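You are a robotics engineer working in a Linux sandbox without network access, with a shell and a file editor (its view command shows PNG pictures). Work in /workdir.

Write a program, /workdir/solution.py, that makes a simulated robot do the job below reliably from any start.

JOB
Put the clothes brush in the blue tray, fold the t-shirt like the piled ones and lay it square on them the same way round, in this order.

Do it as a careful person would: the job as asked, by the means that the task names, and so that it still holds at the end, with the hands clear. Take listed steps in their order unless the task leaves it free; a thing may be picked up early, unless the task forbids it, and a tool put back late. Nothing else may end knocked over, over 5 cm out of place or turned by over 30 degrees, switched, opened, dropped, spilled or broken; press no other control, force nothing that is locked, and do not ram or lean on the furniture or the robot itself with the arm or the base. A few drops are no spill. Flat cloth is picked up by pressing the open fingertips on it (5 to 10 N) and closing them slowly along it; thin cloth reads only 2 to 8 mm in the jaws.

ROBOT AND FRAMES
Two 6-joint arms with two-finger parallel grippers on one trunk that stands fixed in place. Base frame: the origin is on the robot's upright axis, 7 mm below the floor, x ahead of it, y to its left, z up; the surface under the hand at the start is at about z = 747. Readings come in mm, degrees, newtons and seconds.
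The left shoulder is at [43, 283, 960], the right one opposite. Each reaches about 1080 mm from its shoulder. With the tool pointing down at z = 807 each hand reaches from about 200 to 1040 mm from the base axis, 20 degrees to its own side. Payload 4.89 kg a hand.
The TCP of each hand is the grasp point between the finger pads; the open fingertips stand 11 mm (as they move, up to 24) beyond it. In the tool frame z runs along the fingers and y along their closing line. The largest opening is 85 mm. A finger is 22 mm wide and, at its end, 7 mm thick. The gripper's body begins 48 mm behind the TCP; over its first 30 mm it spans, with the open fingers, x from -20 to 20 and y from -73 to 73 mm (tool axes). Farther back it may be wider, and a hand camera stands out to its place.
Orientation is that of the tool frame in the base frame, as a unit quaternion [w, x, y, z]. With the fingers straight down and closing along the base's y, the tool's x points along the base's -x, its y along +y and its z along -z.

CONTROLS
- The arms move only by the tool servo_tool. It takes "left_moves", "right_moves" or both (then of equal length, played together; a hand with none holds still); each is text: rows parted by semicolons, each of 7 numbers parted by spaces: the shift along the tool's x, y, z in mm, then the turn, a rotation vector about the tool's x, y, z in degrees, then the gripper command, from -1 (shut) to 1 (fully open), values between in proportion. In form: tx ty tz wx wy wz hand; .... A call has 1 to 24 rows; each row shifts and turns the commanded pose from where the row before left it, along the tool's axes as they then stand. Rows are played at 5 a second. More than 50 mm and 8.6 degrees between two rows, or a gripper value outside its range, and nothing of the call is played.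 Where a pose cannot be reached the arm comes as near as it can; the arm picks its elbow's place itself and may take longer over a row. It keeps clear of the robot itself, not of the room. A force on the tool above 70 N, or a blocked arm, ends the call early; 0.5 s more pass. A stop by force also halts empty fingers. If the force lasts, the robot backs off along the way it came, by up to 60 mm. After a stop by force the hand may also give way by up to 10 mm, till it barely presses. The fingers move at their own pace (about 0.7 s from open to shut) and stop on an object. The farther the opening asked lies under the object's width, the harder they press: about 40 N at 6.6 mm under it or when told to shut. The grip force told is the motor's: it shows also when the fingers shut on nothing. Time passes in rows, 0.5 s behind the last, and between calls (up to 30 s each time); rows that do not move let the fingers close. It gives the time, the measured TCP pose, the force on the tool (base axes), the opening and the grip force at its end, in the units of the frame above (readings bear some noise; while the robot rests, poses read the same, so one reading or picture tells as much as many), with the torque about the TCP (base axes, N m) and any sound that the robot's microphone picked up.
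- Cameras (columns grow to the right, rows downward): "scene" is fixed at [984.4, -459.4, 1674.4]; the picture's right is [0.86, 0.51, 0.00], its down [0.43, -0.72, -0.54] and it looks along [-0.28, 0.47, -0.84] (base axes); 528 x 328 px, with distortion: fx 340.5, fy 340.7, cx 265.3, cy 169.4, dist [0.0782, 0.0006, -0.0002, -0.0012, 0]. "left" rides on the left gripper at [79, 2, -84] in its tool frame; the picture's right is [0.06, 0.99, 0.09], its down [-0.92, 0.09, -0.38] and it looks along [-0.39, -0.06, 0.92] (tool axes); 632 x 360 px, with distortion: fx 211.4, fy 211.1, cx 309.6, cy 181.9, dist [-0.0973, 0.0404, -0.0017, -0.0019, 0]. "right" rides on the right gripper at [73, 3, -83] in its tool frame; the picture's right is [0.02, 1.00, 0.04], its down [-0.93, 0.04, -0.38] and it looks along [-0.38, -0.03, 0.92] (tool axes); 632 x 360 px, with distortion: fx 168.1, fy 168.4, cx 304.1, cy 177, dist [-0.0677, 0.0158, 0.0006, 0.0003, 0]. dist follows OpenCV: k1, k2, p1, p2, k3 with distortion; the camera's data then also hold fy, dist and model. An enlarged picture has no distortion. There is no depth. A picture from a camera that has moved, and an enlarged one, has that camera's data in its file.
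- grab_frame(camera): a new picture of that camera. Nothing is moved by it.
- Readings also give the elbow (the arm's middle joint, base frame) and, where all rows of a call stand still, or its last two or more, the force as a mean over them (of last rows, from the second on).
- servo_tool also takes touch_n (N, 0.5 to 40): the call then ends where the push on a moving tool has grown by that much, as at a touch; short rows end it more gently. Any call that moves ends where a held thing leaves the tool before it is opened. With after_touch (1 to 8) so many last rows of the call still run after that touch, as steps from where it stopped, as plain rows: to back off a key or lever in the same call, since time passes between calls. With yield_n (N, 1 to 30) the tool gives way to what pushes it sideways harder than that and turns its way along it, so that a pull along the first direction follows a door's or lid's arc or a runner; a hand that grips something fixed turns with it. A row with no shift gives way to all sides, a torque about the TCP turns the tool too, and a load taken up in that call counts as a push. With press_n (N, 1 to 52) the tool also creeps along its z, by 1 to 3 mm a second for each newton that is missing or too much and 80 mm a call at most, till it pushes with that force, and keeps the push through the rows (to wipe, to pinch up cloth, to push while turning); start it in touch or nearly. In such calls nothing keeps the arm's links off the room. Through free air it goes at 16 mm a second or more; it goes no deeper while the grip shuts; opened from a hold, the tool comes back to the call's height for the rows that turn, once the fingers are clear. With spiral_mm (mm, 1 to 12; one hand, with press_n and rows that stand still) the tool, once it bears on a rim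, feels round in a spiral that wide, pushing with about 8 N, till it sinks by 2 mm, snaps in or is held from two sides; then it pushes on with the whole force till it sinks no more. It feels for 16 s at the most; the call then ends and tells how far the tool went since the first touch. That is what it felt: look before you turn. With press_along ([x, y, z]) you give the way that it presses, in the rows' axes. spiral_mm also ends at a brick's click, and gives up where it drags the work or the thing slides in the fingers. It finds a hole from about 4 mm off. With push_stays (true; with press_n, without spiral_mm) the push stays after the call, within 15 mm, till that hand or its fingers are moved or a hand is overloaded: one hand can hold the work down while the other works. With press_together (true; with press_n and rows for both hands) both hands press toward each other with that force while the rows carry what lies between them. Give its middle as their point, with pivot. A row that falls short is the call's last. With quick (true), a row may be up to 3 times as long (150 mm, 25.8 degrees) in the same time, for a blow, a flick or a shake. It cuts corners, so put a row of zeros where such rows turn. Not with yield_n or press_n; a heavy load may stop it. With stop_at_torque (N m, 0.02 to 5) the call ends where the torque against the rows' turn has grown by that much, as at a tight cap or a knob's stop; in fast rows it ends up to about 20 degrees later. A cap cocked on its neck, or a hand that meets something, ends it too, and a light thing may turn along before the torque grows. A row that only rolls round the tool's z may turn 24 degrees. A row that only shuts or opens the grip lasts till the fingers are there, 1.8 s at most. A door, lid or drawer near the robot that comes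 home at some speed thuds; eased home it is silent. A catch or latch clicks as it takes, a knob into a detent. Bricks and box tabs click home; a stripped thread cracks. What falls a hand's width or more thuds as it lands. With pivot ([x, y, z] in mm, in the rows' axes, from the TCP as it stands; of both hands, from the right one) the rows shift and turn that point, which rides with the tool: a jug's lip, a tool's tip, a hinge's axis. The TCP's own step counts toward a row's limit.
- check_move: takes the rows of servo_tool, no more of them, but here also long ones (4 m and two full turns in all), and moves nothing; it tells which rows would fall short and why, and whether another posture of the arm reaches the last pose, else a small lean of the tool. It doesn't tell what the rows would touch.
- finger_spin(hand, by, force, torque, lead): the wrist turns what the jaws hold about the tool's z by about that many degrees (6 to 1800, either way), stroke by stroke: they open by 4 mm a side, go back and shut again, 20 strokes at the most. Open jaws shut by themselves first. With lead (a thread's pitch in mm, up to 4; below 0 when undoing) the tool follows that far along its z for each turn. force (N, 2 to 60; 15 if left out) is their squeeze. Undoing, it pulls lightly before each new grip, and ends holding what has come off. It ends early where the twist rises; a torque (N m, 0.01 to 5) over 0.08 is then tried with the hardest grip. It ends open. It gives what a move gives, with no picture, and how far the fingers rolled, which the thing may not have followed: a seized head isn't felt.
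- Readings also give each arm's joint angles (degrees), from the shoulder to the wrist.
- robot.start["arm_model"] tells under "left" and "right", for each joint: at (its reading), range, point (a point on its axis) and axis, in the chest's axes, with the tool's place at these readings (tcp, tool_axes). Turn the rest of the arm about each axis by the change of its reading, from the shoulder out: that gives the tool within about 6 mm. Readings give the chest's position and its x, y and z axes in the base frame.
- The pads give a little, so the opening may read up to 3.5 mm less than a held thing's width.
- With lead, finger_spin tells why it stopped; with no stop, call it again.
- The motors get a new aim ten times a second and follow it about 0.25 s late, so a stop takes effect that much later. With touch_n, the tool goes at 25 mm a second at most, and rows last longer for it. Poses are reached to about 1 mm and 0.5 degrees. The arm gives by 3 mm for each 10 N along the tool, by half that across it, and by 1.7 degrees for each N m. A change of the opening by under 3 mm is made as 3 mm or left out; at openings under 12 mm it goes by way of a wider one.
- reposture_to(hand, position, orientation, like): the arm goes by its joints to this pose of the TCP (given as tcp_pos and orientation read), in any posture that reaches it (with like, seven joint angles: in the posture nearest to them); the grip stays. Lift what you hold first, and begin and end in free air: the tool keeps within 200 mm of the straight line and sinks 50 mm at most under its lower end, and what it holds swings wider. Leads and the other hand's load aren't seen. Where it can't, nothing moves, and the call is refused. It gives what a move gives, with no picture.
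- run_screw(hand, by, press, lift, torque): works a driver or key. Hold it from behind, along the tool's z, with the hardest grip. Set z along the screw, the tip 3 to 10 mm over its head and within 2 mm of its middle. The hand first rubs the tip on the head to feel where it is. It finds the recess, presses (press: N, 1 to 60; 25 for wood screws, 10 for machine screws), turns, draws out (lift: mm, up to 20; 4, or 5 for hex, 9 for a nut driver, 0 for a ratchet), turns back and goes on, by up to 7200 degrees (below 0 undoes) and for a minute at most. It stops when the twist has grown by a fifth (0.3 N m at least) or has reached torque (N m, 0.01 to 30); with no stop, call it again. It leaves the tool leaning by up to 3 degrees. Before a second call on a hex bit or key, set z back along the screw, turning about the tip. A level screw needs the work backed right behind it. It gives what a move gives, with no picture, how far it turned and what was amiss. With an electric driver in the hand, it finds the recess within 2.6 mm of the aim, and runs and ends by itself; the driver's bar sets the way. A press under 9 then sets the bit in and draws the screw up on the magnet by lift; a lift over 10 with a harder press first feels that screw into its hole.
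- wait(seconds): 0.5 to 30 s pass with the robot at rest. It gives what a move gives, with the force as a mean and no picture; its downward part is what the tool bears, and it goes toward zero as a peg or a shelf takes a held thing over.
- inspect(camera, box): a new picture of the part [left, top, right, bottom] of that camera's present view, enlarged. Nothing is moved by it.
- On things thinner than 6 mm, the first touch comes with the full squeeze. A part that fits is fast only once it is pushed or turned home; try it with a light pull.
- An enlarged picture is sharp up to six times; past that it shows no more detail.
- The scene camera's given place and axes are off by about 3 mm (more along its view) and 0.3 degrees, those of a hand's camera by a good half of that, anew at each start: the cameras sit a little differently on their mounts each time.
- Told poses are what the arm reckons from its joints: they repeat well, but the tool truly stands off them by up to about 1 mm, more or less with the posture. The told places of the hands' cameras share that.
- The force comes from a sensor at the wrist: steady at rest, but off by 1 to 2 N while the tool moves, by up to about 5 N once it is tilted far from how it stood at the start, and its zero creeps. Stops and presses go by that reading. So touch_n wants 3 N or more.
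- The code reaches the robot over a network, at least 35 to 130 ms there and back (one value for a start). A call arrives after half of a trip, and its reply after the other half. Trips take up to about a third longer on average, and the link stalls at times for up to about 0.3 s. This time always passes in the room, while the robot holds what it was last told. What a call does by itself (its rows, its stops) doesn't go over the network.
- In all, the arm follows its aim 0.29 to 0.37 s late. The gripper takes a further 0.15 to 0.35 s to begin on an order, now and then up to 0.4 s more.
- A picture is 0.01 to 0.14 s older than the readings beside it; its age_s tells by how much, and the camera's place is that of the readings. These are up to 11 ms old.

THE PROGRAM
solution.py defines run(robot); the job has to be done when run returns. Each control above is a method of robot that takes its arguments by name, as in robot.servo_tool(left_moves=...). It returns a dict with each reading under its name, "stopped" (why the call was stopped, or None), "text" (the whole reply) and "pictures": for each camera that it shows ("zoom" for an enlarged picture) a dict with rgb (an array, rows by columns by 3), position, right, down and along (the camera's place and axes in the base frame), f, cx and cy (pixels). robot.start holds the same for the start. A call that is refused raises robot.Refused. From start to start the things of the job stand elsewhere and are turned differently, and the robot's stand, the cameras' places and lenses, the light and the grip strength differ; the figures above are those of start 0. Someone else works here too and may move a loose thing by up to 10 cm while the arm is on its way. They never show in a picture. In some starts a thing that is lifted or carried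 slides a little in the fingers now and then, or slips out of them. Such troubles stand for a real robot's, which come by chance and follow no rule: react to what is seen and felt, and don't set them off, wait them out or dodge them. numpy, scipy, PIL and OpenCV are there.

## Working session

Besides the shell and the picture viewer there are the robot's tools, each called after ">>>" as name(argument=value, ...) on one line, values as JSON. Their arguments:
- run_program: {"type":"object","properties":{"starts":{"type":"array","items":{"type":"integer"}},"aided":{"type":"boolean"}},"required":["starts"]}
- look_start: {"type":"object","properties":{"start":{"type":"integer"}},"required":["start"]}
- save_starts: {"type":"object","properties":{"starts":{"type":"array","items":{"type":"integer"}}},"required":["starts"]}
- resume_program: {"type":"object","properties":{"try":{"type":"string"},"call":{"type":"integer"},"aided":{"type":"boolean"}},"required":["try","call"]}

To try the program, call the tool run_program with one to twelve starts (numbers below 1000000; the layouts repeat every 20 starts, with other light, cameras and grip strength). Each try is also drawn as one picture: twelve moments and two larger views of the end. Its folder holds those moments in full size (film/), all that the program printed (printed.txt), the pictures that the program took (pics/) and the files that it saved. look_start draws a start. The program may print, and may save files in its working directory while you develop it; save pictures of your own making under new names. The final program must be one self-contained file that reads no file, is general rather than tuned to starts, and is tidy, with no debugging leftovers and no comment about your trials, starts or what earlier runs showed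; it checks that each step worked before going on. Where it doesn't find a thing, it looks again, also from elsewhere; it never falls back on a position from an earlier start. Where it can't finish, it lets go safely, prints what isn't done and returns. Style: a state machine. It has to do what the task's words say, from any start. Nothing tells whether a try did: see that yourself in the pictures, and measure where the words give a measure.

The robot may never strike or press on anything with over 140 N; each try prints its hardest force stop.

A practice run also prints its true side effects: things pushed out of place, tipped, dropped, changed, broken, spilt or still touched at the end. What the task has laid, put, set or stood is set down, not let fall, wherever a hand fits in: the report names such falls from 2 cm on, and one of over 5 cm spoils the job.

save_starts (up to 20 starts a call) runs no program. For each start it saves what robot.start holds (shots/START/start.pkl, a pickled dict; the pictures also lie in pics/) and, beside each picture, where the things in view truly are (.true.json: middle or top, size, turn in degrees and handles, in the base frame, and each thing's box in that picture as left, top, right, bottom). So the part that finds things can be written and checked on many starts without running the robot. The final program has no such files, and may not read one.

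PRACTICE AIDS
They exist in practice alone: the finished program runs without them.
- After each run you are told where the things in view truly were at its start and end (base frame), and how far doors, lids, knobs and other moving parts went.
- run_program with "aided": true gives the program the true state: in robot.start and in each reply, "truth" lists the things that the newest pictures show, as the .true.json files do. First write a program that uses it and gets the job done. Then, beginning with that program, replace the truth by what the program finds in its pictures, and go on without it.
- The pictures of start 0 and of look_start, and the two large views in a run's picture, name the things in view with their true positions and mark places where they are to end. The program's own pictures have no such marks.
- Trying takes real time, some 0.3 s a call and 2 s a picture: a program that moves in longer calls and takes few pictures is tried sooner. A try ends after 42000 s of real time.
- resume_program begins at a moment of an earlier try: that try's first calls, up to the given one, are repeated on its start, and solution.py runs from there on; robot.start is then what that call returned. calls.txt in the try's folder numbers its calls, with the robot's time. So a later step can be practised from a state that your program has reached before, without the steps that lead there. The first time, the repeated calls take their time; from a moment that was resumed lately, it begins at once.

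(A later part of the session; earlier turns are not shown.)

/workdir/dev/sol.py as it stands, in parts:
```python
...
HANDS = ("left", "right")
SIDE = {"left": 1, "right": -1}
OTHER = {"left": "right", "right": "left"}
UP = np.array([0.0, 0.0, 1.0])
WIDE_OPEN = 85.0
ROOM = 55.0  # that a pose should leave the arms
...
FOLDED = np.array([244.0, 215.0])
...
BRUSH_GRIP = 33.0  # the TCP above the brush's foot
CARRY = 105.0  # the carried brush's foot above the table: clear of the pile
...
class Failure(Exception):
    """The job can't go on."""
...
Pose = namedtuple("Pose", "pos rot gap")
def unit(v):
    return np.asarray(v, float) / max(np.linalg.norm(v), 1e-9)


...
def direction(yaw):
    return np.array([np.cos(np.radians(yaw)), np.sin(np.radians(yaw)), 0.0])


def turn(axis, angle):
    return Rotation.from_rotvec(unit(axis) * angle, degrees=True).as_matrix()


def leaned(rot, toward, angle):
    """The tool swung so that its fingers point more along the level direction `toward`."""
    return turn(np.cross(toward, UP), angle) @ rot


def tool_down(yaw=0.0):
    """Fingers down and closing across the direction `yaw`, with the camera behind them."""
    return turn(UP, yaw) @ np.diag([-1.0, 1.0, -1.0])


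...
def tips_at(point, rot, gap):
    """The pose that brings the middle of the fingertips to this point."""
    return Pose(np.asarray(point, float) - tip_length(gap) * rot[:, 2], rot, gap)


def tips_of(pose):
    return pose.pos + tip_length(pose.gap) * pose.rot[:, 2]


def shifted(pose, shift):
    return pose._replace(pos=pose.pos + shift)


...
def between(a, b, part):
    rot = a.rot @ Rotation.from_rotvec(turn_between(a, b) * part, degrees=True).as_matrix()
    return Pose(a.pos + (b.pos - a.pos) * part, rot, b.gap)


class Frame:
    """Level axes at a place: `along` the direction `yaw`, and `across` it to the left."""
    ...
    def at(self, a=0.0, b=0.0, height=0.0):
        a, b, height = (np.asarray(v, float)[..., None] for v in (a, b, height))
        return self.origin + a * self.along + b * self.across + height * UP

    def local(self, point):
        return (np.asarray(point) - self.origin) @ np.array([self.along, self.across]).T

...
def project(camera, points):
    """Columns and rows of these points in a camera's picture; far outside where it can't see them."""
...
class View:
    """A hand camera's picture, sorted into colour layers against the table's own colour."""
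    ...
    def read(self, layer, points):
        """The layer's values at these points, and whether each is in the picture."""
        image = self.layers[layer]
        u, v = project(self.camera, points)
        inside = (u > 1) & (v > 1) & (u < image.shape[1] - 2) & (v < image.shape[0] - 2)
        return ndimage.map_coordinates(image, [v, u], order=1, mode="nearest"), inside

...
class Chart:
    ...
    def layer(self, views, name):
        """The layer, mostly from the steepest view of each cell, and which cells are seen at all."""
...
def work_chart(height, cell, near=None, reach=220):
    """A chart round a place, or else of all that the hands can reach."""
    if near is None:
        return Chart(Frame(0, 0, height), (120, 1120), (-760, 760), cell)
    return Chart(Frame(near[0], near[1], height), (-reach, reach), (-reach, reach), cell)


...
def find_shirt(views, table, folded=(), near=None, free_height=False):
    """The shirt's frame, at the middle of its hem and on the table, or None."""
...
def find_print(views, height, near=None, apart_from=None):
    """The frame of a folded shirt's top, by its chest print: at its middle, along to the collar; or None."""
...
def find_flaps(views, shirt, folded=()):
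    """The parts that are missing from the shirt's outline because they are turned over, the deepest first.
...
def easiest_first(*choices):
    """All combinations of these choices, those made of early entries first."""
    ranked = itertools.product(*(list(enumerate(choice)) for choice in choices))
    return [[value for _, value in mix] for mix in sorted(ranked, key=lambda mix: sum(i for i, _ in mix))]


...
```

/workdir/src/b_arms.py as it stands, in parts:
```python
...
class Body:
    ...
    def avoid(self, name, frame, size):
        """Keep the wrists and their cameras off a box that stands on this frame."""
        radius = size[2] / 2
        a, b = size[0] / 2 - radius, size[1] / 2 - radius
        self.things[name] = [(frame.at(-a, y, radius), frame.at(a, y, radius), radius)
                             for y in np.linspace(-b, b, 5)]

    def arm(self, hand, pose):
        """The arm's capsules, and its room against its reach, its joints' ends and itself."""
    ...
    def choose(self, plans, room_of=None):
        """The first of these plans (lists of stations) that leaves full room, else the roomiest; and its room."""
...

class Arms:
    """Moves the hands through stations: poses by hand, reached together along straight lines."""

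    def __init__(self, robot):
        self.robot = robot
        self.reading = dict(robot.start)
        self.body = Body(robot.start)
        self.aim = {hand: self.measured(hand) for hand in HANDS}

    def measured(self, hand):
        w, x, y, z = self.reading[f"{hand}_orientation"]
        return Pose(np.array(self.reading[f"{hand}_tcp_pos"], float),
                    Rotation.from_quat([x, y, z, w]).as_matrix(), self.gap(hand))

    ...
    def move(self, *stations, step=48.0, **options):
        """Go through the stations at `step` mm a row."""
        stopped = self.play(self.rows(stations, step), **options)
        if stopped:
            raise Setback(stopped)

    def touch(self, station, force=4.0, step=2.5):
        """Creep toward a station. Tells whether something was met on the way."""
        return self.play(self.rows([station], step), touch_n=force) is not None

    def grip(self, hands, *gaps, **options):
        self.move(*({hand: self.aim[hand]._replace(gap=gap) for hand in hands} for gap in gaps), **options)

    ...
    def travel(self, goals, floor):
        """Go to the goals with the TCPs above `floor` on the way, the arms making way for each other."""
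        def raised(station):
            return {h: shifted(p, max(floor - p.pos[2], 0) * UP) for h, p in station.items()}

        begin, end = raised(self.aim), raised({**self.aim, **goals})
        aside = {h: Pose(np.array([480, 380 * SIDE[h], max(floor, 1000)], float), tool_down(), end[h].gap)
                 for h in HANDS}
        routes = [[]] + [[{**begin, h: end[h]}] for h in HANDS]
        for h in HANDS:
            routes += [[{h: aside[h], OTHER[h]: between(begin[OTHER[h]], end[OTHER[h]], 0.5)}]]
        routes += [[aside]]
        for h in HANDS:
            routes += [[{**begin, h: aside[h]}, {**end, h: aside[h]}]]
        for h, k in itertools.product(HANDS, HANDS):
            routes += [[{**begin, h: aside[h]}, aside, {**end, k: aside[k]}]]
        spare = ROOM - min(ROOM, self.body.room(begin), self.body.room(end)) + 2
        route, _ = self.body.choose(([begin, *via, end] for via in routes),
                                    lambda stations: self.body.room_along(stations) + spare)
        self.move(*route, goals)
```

```bash
cd /workdir/src; cat > f_eyes.py <<'E'
# ---------------------------------------------------------------- looking

class Eyes:
    """Brings the hands' cameras over a place and takes their pictures."""

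    CLEAR_ANGLE = 31.0  # from the tool's axis to where the fingers come into the picture

    def __init__(self, robot, arms):
        self.robot, self.arms, self.mounts = robot, arms, {}
        for hand in HANDS:
            picture, pose = robot.start["pictures"][hand], arms.measured(hand)
            self.mounts[hand] = {**picture, "position": (picture["position"] - pose.pos) @ pose.rot,
                                 **{axis: picture[axis] @ pose.rot for axis in ("right", "down", "along")}}

    def viewpoint(self, hand, eye, target, reach):
        """The pose with the camera at `eye` that shows `reach` before and behind the target."""
        mount = self.mounts[hand]
        top = np.degrees(np.arctan2(-mount["along"][0], mount["along"][2]) - np.arctan(mount["cy"] / mount["f"]))
        near, far = np.degrees(np.arctan2(target[0] - eye[0] + np.array([-reach, reach]), eye[2] - target[2]))
        lean = min((near + far - top - self.CLEAR_ANGLE) / 2, near - top - 2)
        rot = leaned(tool_down(), direction(0), lean)
        return Pose(np.asarray(eye, float) - rot @ mount["position"], rot, WIDE_OPEN)

    def take(self, hand, target=None, reach=None):
        """A picture from where the hand is, enlarged round the target if that gains detail."""
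        mount, pose = self.mounts[hand], self.arms.measured(hand)
        if target is not None:
            camera = {**mount, "position": pose.pos + pose.rot @ mount["position"],
                      **{axis: pose.rot @ mount[axis] for axis in ("right", "down", "along")}}
            u, v = project(camera, Frame(*target).at(*np.meshgrid(*np.outer(np.ones(2) * reach, [-1, 0, 1]))))
            rows, columns = mount["rgb"].shape[:2]
            box = [int(np.clip(value, 0, limit)) for value, limit in
                   ((u.min(), columns), (v.min(), rows), (u.max(), columns), (v.max(), rows))]
            if u.min() > -500 and 30 < box[2] - box[0] < 0.8 * columns and 30 < box[3] - box[1] < 0.8 * rows:
                return View(self.robot.inspect(camera=hand, box=box)["pictures"]["zoom"], pose)
        return View(self.robot.grab_frame(camera=hand)["pictures"][hand], pose)

    def look_with_both(self, target, reach, height, floor, apart=170):
        """Pictures of a place from either side above it."""
        def plans():
            for back, inward, lower in easiest_first((50, 120, 190, 260, 330, -20), (1, 0.75, 0.5, 0.25, 0),
                                                     (0, 50, 100)):
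                yield [{hand: self.viewpoint(hand, [target[0] - back, inward * target[1] + apart * SIDE[hand],
                                                    target[2] + height - lower], target, np.min(reach))
                        for hand in HANDS}]

        self.arms.travel(self.arms.body.choose(plans())[0][0], floor)
        return [self.take(hand, target, reach) for hand in HANDS]

    def look_with_one(self, target, reach, height, floor):
        """A picture of a place from above it, by the hand on that side."""
        hand = "left" if target[1] > 0 else "right"
        plans = ([{hand: self.viewpoint(hand, target + [-back, 0, height], target, reach),
                   OTHER[hand]: parked(OTHER[hand])}] for back in (30, 100, -30, 170, -90, 240))
        self.arms.travel(self.arms.body.choose(plans)[0][0], floor)
        return [self.take(hand, target, reach)]


E
python3 - <<'E'
s=open('b_arms.py').read()
s=s.replace('''class Arms:
''','''def parked(hand):
    """A pose high on the hand's own side that leaves the table to the other arm."""
    return Pose(np.array([400.0, 640.0 * SIDE[hand], 1200.0]), tool_down(), WIDE_OPEN)


class Arms:
''')
s=s.replace('''            routes += [[{h: aside[h], OTHER[h]: between(begin[OTHER[h]], end[OTHER[h]], 0.5)}]]
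''','''            routes += [[{h: aside[h], OTHER[h]: between(begin[OTHER[h]], end[OTHER[h]], 0.5)}]]
        for h, half_turn in itertools.product(HANDS, (turn(UP, 180),)):
            middle = between(begin[h], end[h], 0.5)
            routes += [[{**end, h: middle._replace(rot=half_turn @ middle.rot)}]]
''').replace('''for h, half_turn in itertools.product(HANDS, (turn(UP, 180),)):''','for h in HANDS:').replace('half_turn @','turn(UP, 180) @')
open('b_arms.py','w').write(s)
E
cat > g_job.py <<'E'
# ---------------------------------------------------------------- the job

class Job:
    """The state machine: each state is a method that returns the next one."""

    SURVEY_SPOTS = [(560, 50), (800, 100), (560, -200), (560, 350), (380, 0)]

    def __init__(self, robot):
        self.robot = robot
        self.arms = Arms(robot)
        self.body = self.arms.body
        self.eyes = Eyes(robot, self.arms)
        self.table = 747.0
        self.shirt = self.brush = self.tray = self.pile = None
        self.folded = []

    @property
    def floor(self):
        """The height that the TCPs travel above."""
        return self.table + BRUSH_GRIP + CARRY

    def search(self, name, finder, views=None):
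        """Look for a thing in the given views, then from one survey spot after the other."""
        found = finder(views) if views else None
        for x, y in self.SURVEY_SPOTS:
            if found is None:
                self.views = self.eyes.look_with_both(np.array([x, y, self.table]), (350, 700), 590, self.floor, 250)
                found = finder(self.views)
        if found is None:
            raise Failure(f"I can't find the {name}")
        return found

    def survey(self):
        self.shirt = self.search("t-shirt", lambda views: find_shirt(views, self.table, free_height=True))
        self.table = self.shirt.origin[2]
        self.pile = self.search("pile", lambda views: find_print(views, self.table + 58, None, self.shirt.at(340)), self.views)
        self.body.avoid("pile", Frame(*self.pile.origin[:2], self.table, self.pile.yaw), [*FOLDED, 64])
        return self.feel_table

    def feel_table(self):
        heights = []
        for hand in HANDS:
            def free(spot):
                chart = work_chart(self.table + 10, 6, spot, 30)
                return all(chart.layer(self.views, name)[0].max() < 0.5 for name in ("yellow", "brown", "blue"))

            spots = [self.shirt.at(a, SIDE[hand] * b) for a, b in
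                     ((220, 230), (140, 230), (60, 230), (510, 150), (535, 0), (220, -230), (140, -230))]
            plan, room = self.body.choose([{hand: tips_at(spot + 16 * UP, tool_down(), 0), OTHER[hand]: parked(OTHER[hand])}]
                                          for spot in spots if free(spot))
            if room < ROOM / 2:
                continue
            self.arms.travel(plan[0], self.floor)
            if self.arms.touch({hand: shifted(plan[0][hand], -36 * UP)}):
                heights.append(tips_of(self.arms.measured(hand))[2])
            self.arms.move({hand: plan[0][hand]})
        if not heights:
            raise Failure("I can't feel the table")
        print("table", self.table, heights)
        self.table = float(np.mean(heights))

    def see_shirt(self):
        views = self.eyes.look_with_both(self.shirt.at(250), (285, 330), 600, self.floor)
        self.shirt = find_shirt(views, self.table, self.folded, self.shirt.at(250))
        return views


E
cd ..; cat > dev/hook.py <<'E'


import time as _time, os as _os
START=int(_os.getcwd().split('start')[-1]) if 'start' in _os.getcwd() else -1
class Spy:
    def __init__(s,r): s._r=r; s._t=_time.time(); s._n=0; s.start=r.start; s.Refused=r.Refused; s.f=open('log.txt','w')
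    def say(s,*a): print(*a,file=s.f,flush=True)
    def __getattr__(s,name):
        def call(**kw):
            rep=getattr(s._r,name)(**kw); s._n+=1
            opt={k:v for k,v in kw.items() if 'moves' not in k}
            line=f"#{s._n} {name[:5]} {opt or ''} real={_time.time()-s._t:.0f}"
            if 'left_tcp_pos' in rep and name in('servo_tool','wait'):
                line+=f" t={rep['time']}"+''.join(f" | {h[0]} {rep[h+'_tcp_pos']} F{rep[h+'_contact_force']} g{rep[h+'_finger_gap']}/{rep[h+'_gripper_force']}" for h in HANDS if h+'_moves' in kw or name=='wait').replace(', ',',')
            if name=='check_move': line+=' '+rep['text'][:200]
            s.say(line,(rep.get('stopped') or '')[:90])
            if name in('inspect','grab_frame'):
                for t in rep.get('truth') or []:
                    if t['name']=='yellow t-shirt': s.say('     T',str({k:v for k,v in t.items() if k not in('name','box','centre')}).replace('.0','').replace(', ',',').replace("'",''))
            return rep
        return call
def _fr(f): return 'None' if f is None else '(%.0f %.0f %.0f %.1f)'%(*f.origin,f.yaw)
Frame.__repr__=_fr
def snap(job,c,r):
    pic=job.robot.start['pictures']['scene']; u,v=project(pic,np.asarray(c,float)); k=pic['f']*r/((c-pic['position'])@pic['along'])
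    if 10<u<518 and 10<v<318: job.robot.inspect(camera='scene',box=[int(max(0,u-1.4*k)),int(max(0,v-k)),int(min(528,u+1.4*k)),int(min(328,v+k))])
E
cat > dev/e6.py <<'E'
def run(robot):
    robot=Spy(robot); j=Job(robot); j.survey(); j.feel_table(); A=j.arms; var=(START//20)%3
    for it in range(3):
        V=j.see_shirt(); fl=find_flaps(V,j.shirt)
        print(j.shirt,[(j.shirt.local(f.tip).round().tolist(),round(f.depth)) for f in fl],round(_time.time()-robot._t))
        if not fl or it==2: break
        f=fl[0]; c=f.crease; d=f.depth
        if var==0: path=[(-d-15,6.5,0),(d+5,6.5,0)]; yaws=(0,180)
        elif var==1: path=[(-d+25,7,60),(-d+25,7,0),(0,d*.8,0),(d-10,12,0)]; yaws=(90,270)
        def plans():
            for lean,hand,y in itertools.product((0,10,20,30),HANDS[::1 if f.tip[1]>0 else -1],(90,270)):
                rot=tool_down(c.yaw+y); rot=leaned(rot,unit((c.origin-j.body.base[hand])*[1,1,0]),lean)
                yield [{hand:tips_at(c.at(a,0,h+9*np.sin(np.radians(lean))),rot,g),OTHER[hand]:parked(OTHER[hand])} for a,h,g in path]
        pl,room=j.body.choose(plans()); hand=list(pl[0])[0]
        A.travel({**pl[0],hand:shifted(pl[0][hand],30*UP)},j.floor); A.move(pl[0],step=15)
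        if var==0:
            A.move({hand:between(pl[0][hand],pl[1][hand],.45)},step=20); snap(j,c.origin,170)
            A.move(pl[1],step=20); snap(j,c.origin,170)
        else:
            A.move(*[{hand:tips_at(tips_of(pl[0][hand]),pl[0][hand].rot,g)} for g in (40,20,0)]); snap(j,c.origin,170)
            A.move(pl[2],step=25); snap(j,c.origin,170); A.move(pl[3],step=25); A.grip([hand],30)
E
cat > build.sh <<'E'
#!/bin/bash
cd /workdir; cat src/[a-z]_*.py > dev/sol.py; cat dev/sol.py "$@" > solution.py; python3 -m py_compile solution.py && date
E
chmod +x build.sh; ./build.sh dev/hook.py dev/e6.py
```

```text
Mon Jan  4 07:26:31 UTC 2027
```

>>> run_program(starts=[11], aided=true)

```text
start 11: the program ran to its end; ended at 33 s after 21 calls; force stops 0; side effects: none; picture: runs/009_start11/film.png
truly, at the start (base frame, mm): clothes brush middle [367.0, -206.0, 754.0], turned -9.0 degrees; blue tray top [692.0, 428.0, 741.0], turned -95.0 degrees; yellow t-shirt middle [529.0, 21.0, 739.0], its own corners (two of the hem, then the upper outer ends) [[269.0, 203.0, 738.0], [408.0, -15.0, 751.0], [650.0, -257.0, 739.0], [656.0, 291.0, 739.0]], the middle of its top edge [750.0, 16.0, 738.0], 100% lying open; folded yellow t-shirt middle [421.0, 418.0, 789.0], turned -115.0 degrees; blue tray middle [692.0, 428.0, 749.0], turned -95.0 degrees; folded yellow t-shirt middle [420.0, 412.0, 768.0], turned -114.0 degrees; folded yellow t-shirt middle [428.0, 417.0, 747.0], turned -117.0 degrees
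truly, at the end (base frame, mm): clothes brush middle [367.0, -206.0, 754.0], turned -9.0 degrees; blue tray top [692.0, 428.0, 741.0], turned -95.0 degrees; yellow t-shirt middle [526.0, 18.0, 739.0], its own corners (two of the hem, then the upper outer ends) [[269.0, 203.0, 738.0], [268.0, -156.0, 747.0], [650.0, -257.0, 740.0], [656.0, 291.0, 739.0]], the middle of its top edge [750.0, 16.0, 738.0], 100% lying open
table 738.2588741777581 [np.float64(736.600383996928), np.float64(736.30043199568)]
(268 21 736 -0.6) [([5.0, -177.0], 103)] 17
(267 22 736 -0.7) [] 60
```

```bash
cd /workdir && ls . src dev runs && cat build.sh && cat src/a_head.py src/b_arms.py
```

```text
.:
__pycache__
build.sh
dev
pics
runs
shots
solution.py
src
start0

dev:
data
e1.py
e2.py
e3.py
e4.py
e5.py
e6.py
geo.py
hook.py
m_left_0.png
m_left_1.png
m_left_2.png
m_left_3.png
m_right_0.png
m_right_1.png
m_right_2.png
m_right_3.png
m_scene_0.png
m_scene_1.png
m_scene_2.png
m_scene_3.png
mont.py
o1.png
o1.py
o2.py
o2_0.png
o2_1.png
sheet.png
sheet.py
sol.py
t1.py
t2.py
t3.png
t3.py
t4.py
t5.py
t6.py
t7.py
xlib.py

runs:
002_start14
003_start14
005_start0
005_start2
005_start5
006_start0
006_start1
006_start10
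006_start11
006_start2
006_start3
006_start4
006_start5
006_start6
006_start7
006_start8
006_start9
007_start13
007_start14
007_start15
007_start16
007_start18
007_start19
008_start14
009_start11

src:
a_head.py
b_arms.py
d_see.py
e_plan.py
f_eyes.py
g_job.py
#!/bin/bash
cd /workdir; cat src/[a-z]_*.py > dev/sol.py; cat dev/sol.py "$@" > solution.py; python3 -m py_compile solution.py && date
"""Put the clothes brush in the tray, fold the t-shirt and lay it on the pile.

The shirt lies print up and has to end print up, so every fold goes under: both
hands pinch the fold line, lift it until the loose part hangs, and lay the doubled
cloth down again. The two sides are folded on the table, the cross fold on the pile.
Lengths are in mm, angles in degrees, places in the base frame.
"""
import itertools
from collections import namedtuple

import cv2
import numpy as np
from scipy import ndimage, optimize
from scipy.spatial.transform import Rotation

HANDS = ("left", "right")
SIDE = {"left": 1, "right": -1}
OTHER = {"left": "right", "right": "left"}
UP = np.array([0.0, 0.0, 1.0])
WIDE_OPEN = 85.0
ROOM = 55.0  # that a pose should leave the arms

# The flat shirt in its own axes: from the middle of the hem to the collar, and to the left.
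HALF_OUTLINE = [(0, 181), (285, 183), (275, 218), (374, 281), (443, 172), (482, 73), (495, 60), (482, 34)]
OUTLINE = np.array(HALF_OUTLINE + [(a, -b) for a, b in HALF_OUTLINE[::-1]], float)
SHIRT_LENGTH = 495.0
CHEST = 375.0  # the point of the flat shirt that becomes the middle of the folded one
# The chest print as blocks round that point: from, to (along), from, to (across), darkness.
PRINT = [(8, 15, -9, 9, 0.4), (-14, 7, -15, 15, 1.0), (-21, -16, -27, 27, 0.7),
         (-43, -21, 17, 21, 0.3), (-43, -21, -21, -17, 0.3), (-65, -43, -17, 17, 1.0),
         (-93, -76, 15, 50, 0.5), (-93, -76, -50, 4, 0.55), (-107, -100, -33, 33, 0.35)]
FOLDED = np.array([244.0, 215.0])
BRUSH = np.array([140.0, 44.0, 35.0])
TRAY = np.array([210.0, 120.0, 24.0])

BRUSH_GRIP = 33.0  # the TCP above the brush's foot
CARRY = 105.0  # the carried brush's foot above the table: clear of the pile
CLOTH = 4.0  # thickness of the flat shirt
PINCH_GAP = 30.0  # the opening that a pinch starts from
FOLD_LINE = 106.0  # the side folds, from the shirt's middle line
HEM_PINCH, SHOULDER_PINCH = 25.0, 442.0  # along the side folds, from the hem
SIDE_LIFT = 185.0  # at this height a sleeve hangs free
CROSS_LINE = 237.0  # the cross fold, from the hem
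STRIP_PINCH = 78.0  # along the cross fold, from the middle line
HANG = 240.0  # the doubled strip below the fingertips
LANDING, LAID_AT, LAID_HEIGHT = 122.0, -114.0, 14.0  # the cross fold's way, from the middle of the pile's top


class Failure(Exception):
    """The job can't go on."""


class Setback(Exception):
    """A step went wrong; it is worth letting go and looking afresh."""


# ---------------------------------------------------------------- geometry

Pose = namedtuple("Pose", "pos rot gap")


def unit(v):
    return np.asarray(v, float) / max(np.linalg.norm(v), 1e-9)


def wrap(angle, period=360.0):
    return (angle + period / 2) % period - period / 2


def heading(v):
    return float(np.degrees(np.arctan2(v[1], v[0])))


def direction(yaw):
    return np.array([np.cos(np.radians(yaw)), np.sin(np.radians(yaw)), 0.0])


def turn(axis, angle):
    return Rotation.from_rotvec(unit(axis) * angle, degrees=True).as_matrix()


def leaned(rot, toward, angle):
    """The tool swung so that its fingers point more along the level direction `toward`."""
    return turn(np.cross(toward, UP), angle) @ rot


def tool_down(yaw=0.0):
    """Fingers down and closing across the direction `yaw`, with the camera behind them."""
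    return turn(UP, yaw) @ np.diag([-1.0, 1.0, -1.0])


def tip_length(gap):
    """How far the fingertips stand beyond the TCP at this opening."""
    return float(np.interp(gap, [0, 20, 35, 50, 70, 85], [24.0, 23.6, 22.4, 20.4, 16.0, 11.0]))


def tips_at(point, rot, gap):
    """The pose that brings the middle of the fingertips to this point."""
    return Pose(np.asarray(point, float) - tip_length(gap) * rot[:, 2], rot, gap)


def tips_of(pose):
    return pose.pos + tip_length(pose.gap) * pose.rot[:, 2]


def shifted(pose, shift):
    return pose._replace(pos=pose.pos + shift)


def turn_between(a, b):
    return Rotation.from_matrix(a.rot.T @ b.rot).as_rotvec(degrees=True)


def between(a, b, part):
    rot = a.rot @ Rotation.from_rotvec(turn_between(a, b) * part, degrees=True).as_matrix()
    return Pose(a.pos + (b.pos - a.pos) * part, rot, b.gap)


class Frame:
    """Level axes at a place: `along` the direction `yaw`, and `across` it to the left."""

    def __init__(self, x, y, z, yaw=0.0):
        self.origin = np.array([x, y, z], float)
        self.yaw = wrap(float(yaw))
        self.along, self.across = direction(yaw), direction(yaw + 90)

    def at(self, a=0.0, b=0.0, height=0.0):
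        a, b, height = (np.asarray(v, float)[..., None] for v in (a, b, height))
        return self.origin + a * self.along + b * self.across + height * UP

    def local(self, point):
        return (np.asarray(point) - self.origin) @ np.array([self.along, self.across]).T

    def moved(self, a=0.0, b=0.0, height=0.0, yaw=0.0):
        return Frame(*self.at(a, b, height), self.yaw + yaw)


# ---------------------------------------------------------------- the arms

def segment_distances(first, second):
    """Clearances between two lists of capsules (end, end, radius), each with each."""
    p, q, r = (np.array(v)[:, None] for v in zip(*first))
    s, t, w = (np.array(v)[None] for v in zip(*second))
    u, v, d = q - p, t - s, p - s
    uu, vv, uv, ud, vd = ((x * y).sum(-1) for x, y in ((u, u), (v, v), (u, v), (u, d), (v, d)))
    i = np.clip((uv * vd - vv * ud) / np.maximum(uu * vv - uv * uv, 1e-6), 0, 1)
    j = np.clip((uv * i + vd) / vv, 0, 1)
    i = np.clip((uv * j - ud) / uu, 0, 1)
    return np.linalg.norm(d + i[..., None] * u - j[..., None] * v, axis=-1) - r - w


class Body:
    """A capsule model of both arms that tells how much room a pair of poses leaves."""

    UPPER, FORE, OFFSET, WRIST, TOOL = 425.0, 392.0, 134.0, 100.0, 242.0

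    def __init__(self, start):
        chest = np.array(start["chest position"], float)
        self.base = {h: chest + start["arm_model"][h]["point"][0] for h in HANDS}
        self.mast = [(chest + [-40, 0, -200], chest + [-40, 0, 900], 60.0)]
        self.things = {}

    def avoid(self, name, frame, size):
        """Keep the wrists and their cameras off a box that stands on this frame."""
        radius = size[2] / 2
        a, b = size[0] / 2 - radius, size[1] / 2 - radius
        self.things[name] = [(frame.at(-a, y, radius), frame.at(a, y, radius), radius)
                             for y in np.linspace(-b, b, 5)]

    def arm(self, hand, pose):
        """The arm's capsules, and its room against its reach, its joints' ends and itself."""
        base, side = self.base[hand], SIDE[hand]
        x, y, z = pose.rot.T
        wrist3 = pose.pos - self.TOOL * z
        out = np.hypot(*(wrist3 - base)[:2])
        yaw = heading(wrist3 - base) + side * np.degrees(np.arcsin(min(self.OFFSET / out, 1.0)))
        ahead, normal = direction(yaw), direction(yaw + 90)
        inward = -side * normal
        link = unit(np.cross(z, normal))
        wrist2 = wrist3 - self.WRIST * link
        far, high = (wrist2 - base) @ ahead, (wrist2 - base) @ UP
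        span = np.hypot(far, high)
        bend = (span ** 2 + self.UPPER ** 2 - self.FORE ** 2) / (2 * self.UPPER * span)
        rise = np.arctan2(high, far) + np.arccos(np.clip(bend, -1, 1))
        elbow = base + self.UPPER * (np.cos(rise) * ahead + np.sin(rise) * UP)
        wrist1 = wrist2 - 127 * inward
        roll = np.degrees(np.arctan2(y @ link, -x @ link))
        spread = (22 + 0.35 * pose.gap) * y
        capsules = [(base - 160 * UP, base + 20 * UP, 65), (base, base + 150 * inward, 62),
                    (base + 138 * inward, elbow + 138 * inward, 52), (elbow, elbow + 150 * inward, 60),
                    (elbow, wrist1, 42), (wrist1 - 15 * inward, wrist2, 42),
                    (wrist2 - 20 * link, wrist3, 42), (wrist3 - 20 * z, pose.pos - 85 * z, 44),
                    (pose.pos - 105 * z - 45 * x, pose.pos - 92 * z + 82 * x, 27),
                    (pose.pos - 48 * z - spread, pose.pos - 48 * z + spread, 22),
                    (pose.pos - 48 * z, pose.pos + 5 * z, 20)]
        own = segment_distances(capsules[:3] + self.mast, capsules[6:]).min()
        wrist = segment_distances(capsules[4:5], capsules[8:]).min()
        room = min(self.UPPER + self.FORE - span, span - 125, out - self.OFFSET - 20, own, wrist + 20,
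                   3 * (170 - abs(roll)), 500 * (0.95 - abs(z @ normal)))
        for thing in self.things.values():
            room = min(room, segment_distances(thing, capsules[7:9]).min() + ROOM - 15)
        return capsules, room

    def room(self, poses):
        """The least room (mm) that these poses, by hand, leave; below zero they can't be taken."""
        arms = [self.arm(hand, pose) for hand, pose in poses.items()]
        room = min(r for _, r in arms)
        if len(arms) == 2:
            room = min(room, segment_distances(arms[0][0], arms[1][0]).min())
        return room

    def room_along(self, stations):
        """The least room on straight ways through these stations (poses of both hands)."""
        room = np.inf
        for a, b in zip(stations, stations[1:]):
            count = 1 + int(max(np.linalg.norm(a[h].pos - b[h].pos) / 70
                                + np.linalg.norm(turn_between(a[h], b[h])) / 30 for h in b))
            for part in np.arange(1, count + 1) / count:
                room = min(room, self.room({h: between(a[h], b[h], part) for h in b}))
        return room

    def choose(self, plans, room_of=None):
        """The first of these plans (lists of stations) that leaves full room, else the roomiest; and its room."""
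        best, most = None, -np.inf
        for plan in plans:
            room = np.inf
            for value in [room_of(plan)] if room_of else map(self.room, plan):
                room = min(room, value)
                if room <= most:
                    break
            if room > most + 1:
                best, most = plan, room
            if room >= ROOM:
                return plan, room
        return best, most


def parked(hand):
    """A pose high on the hand's own side that leaves the table to the other arm."""
    return Pose(np.array([400.0, 640.0 * SIDE[hand], 1200.0]), tool_down(), WIDE_OPEN)


class Arms:
    """Moves the hands through stations: poses by hand, reached together along straight lines."""

    def __init__(self, robot):
        self.robot = robot
        self.reading = dict(robot.start)
        self.body = Body(robot.start)
        self.aim = {hand: self.measured(hand) for hand in HANDS}

    def measured(self, hand):
        w, x, y, z = self.reading[f"{hand}_orientation"]
        return Pose(np.array(self.reading[f"{hand}_tcp_pos"], float),
                    Rotation.from_quat([x, y, z, w]).as_matrix(), self.gap(hand))

    def gap(self, hand):
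        return float(self.reading[f"{hand}_finger_gap"])

    def rows_text(self, rows):
        text = {}
        for hand in rows[0]:
            poses = [self.aim[hand]] + [row[hand] for row in rows]
            numbers = [(*(b.pos - a.pos) @ a.rot, *turn_between(a, b), np.clip(2 * b.gap / WIDE_OPEN - 1, -1, 1))
                       for a, b in zip(poses, poses[1:])]
            text[f"{hand}_moves"] = "; ".join(" ".join(f"{n:.3f}" for n in row) for row in numbers)
        return text

    def play(self, rows, **options):
        """Play rows (a station each). Gives why the robot stopped early, or None."""
        for first in range(0, len(rows), 24):
            part = rows[first:first + 24]
            reply = self.robot.servo_tool(**self.rows_text(part), **options)
            self.reading.update(reply)
            short = False
            for hand, wanted in part[-1].items():
                pose = self.measured(hand)._replace(gap=wanted.gap)
                off = max(np.linalg.norm(pose.pos - wanted.pos), 2 * np.linalg.norm(turn_between(pose, wanted)))
                if reply["stopped"] or "press_n" in options or off > 6:
                    push = max(-np.dot(self.reading[f"{hand}_contact_force"], pose.rot[:, 2]), 0)
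                    wanted = shifted(pose, 0.3 * push * pose.rot[:, 2])
                self.aim[hand] = wanted
                short |= off > 15 and "press_n" not in options
            if reply["stopped"] or short:
                return reply["stopped"] or "an arm fell short of its pose"
        return None

    def rows(self, stations, step):
        now, rows = {hand: self.aim[hand] for station in stations for hand in station}, []
        for station in stations:
            goal = {**now, **station}
            count = 1 + int(max(max(np.linalg.norm(goal[h].pos - now[h].pos) / step,
                                    np.linalg.norm(turn_between(now[h], goal[h])) / 8) for h in now))
            rows += [{h: between(now[h], goal[h], (i + 1) / count) for h in now} for i in range(count)]
            now = goal
        return rows

    def move(self, *stations, step=48.0, **options):
        """Go through the stations at `step` mm a row."""
        stopped = self.play(self.rows(stations, step), **options)
        if stopped:
            raise Setback(stopped)

    def touch(self, station, force=4.0, step=2.5):
        """Creep toward a station. Tells whether something was met on the way."""
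        return self.play(self.rows([station], step), touch_n=force) is not None

    def grip(self, hands, *gaps, **options):
        self.move(*({hand: self.aim[hand]._replace(gap=gap) for hand in hands} for gap in gaps), **options)

    def in_reach(self, stations):
        """The robot's own word on a way through these stations."""
        return "fall short" not in self.robot.check_move(**self.rows_text(stations))["text"]

    def travel(self, goals, floor):
        """Go to the goals with the TCPs above `floor` on the way, the arms making way for each other."""
        def raised(station):
            return {h: shifted(p, max(floor - p.pos[2], 0) * UP) for h, p in station.items()}

        begin, end = raised(self.aim), raised({**self.aim, **goals})
        aside = {h: Pose(np.array([480, 380 * SIDE[h], max(floor, 1000)], float), tool_down(), end[h].gap)
                 for h in HANDS}
        routes = [[]] + [[{**begin, h: end[h]}] for h in HANDS]
        for h in HANDS:
            routes += [[{h: aside[h], OTHER[h]: between(begin[OTHER[h]], end[OTHER[h]], 0.5)}]]
        for h in HANDS:
            middle = between(begin[h], end[h], 0.5)
            routes += [[{**end, h: middle._replace(rot=turn(UP, 180) @ middle.rot)}]]
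        routes += [[aside]]
        for h in HANDS:
            routes += [[{**begin, h: aside[h]}, {**end, h: aside[h]}]]
        for h, k in itertools.product(HANDS, HANDS):
            routes += [[{**begin, h: aside[h]}, aside, {**end, k: aside[k]}]]
        spare = ROOM - min(ROOM, self.body.room(begin), self.body.room(end)) + 2
        route, _ = self.body.choose(([begin, *via, end] for via in routes),
                                    lambda stations: self.body.room_along(stations) + spare)
        self.move(*route, goals)
```

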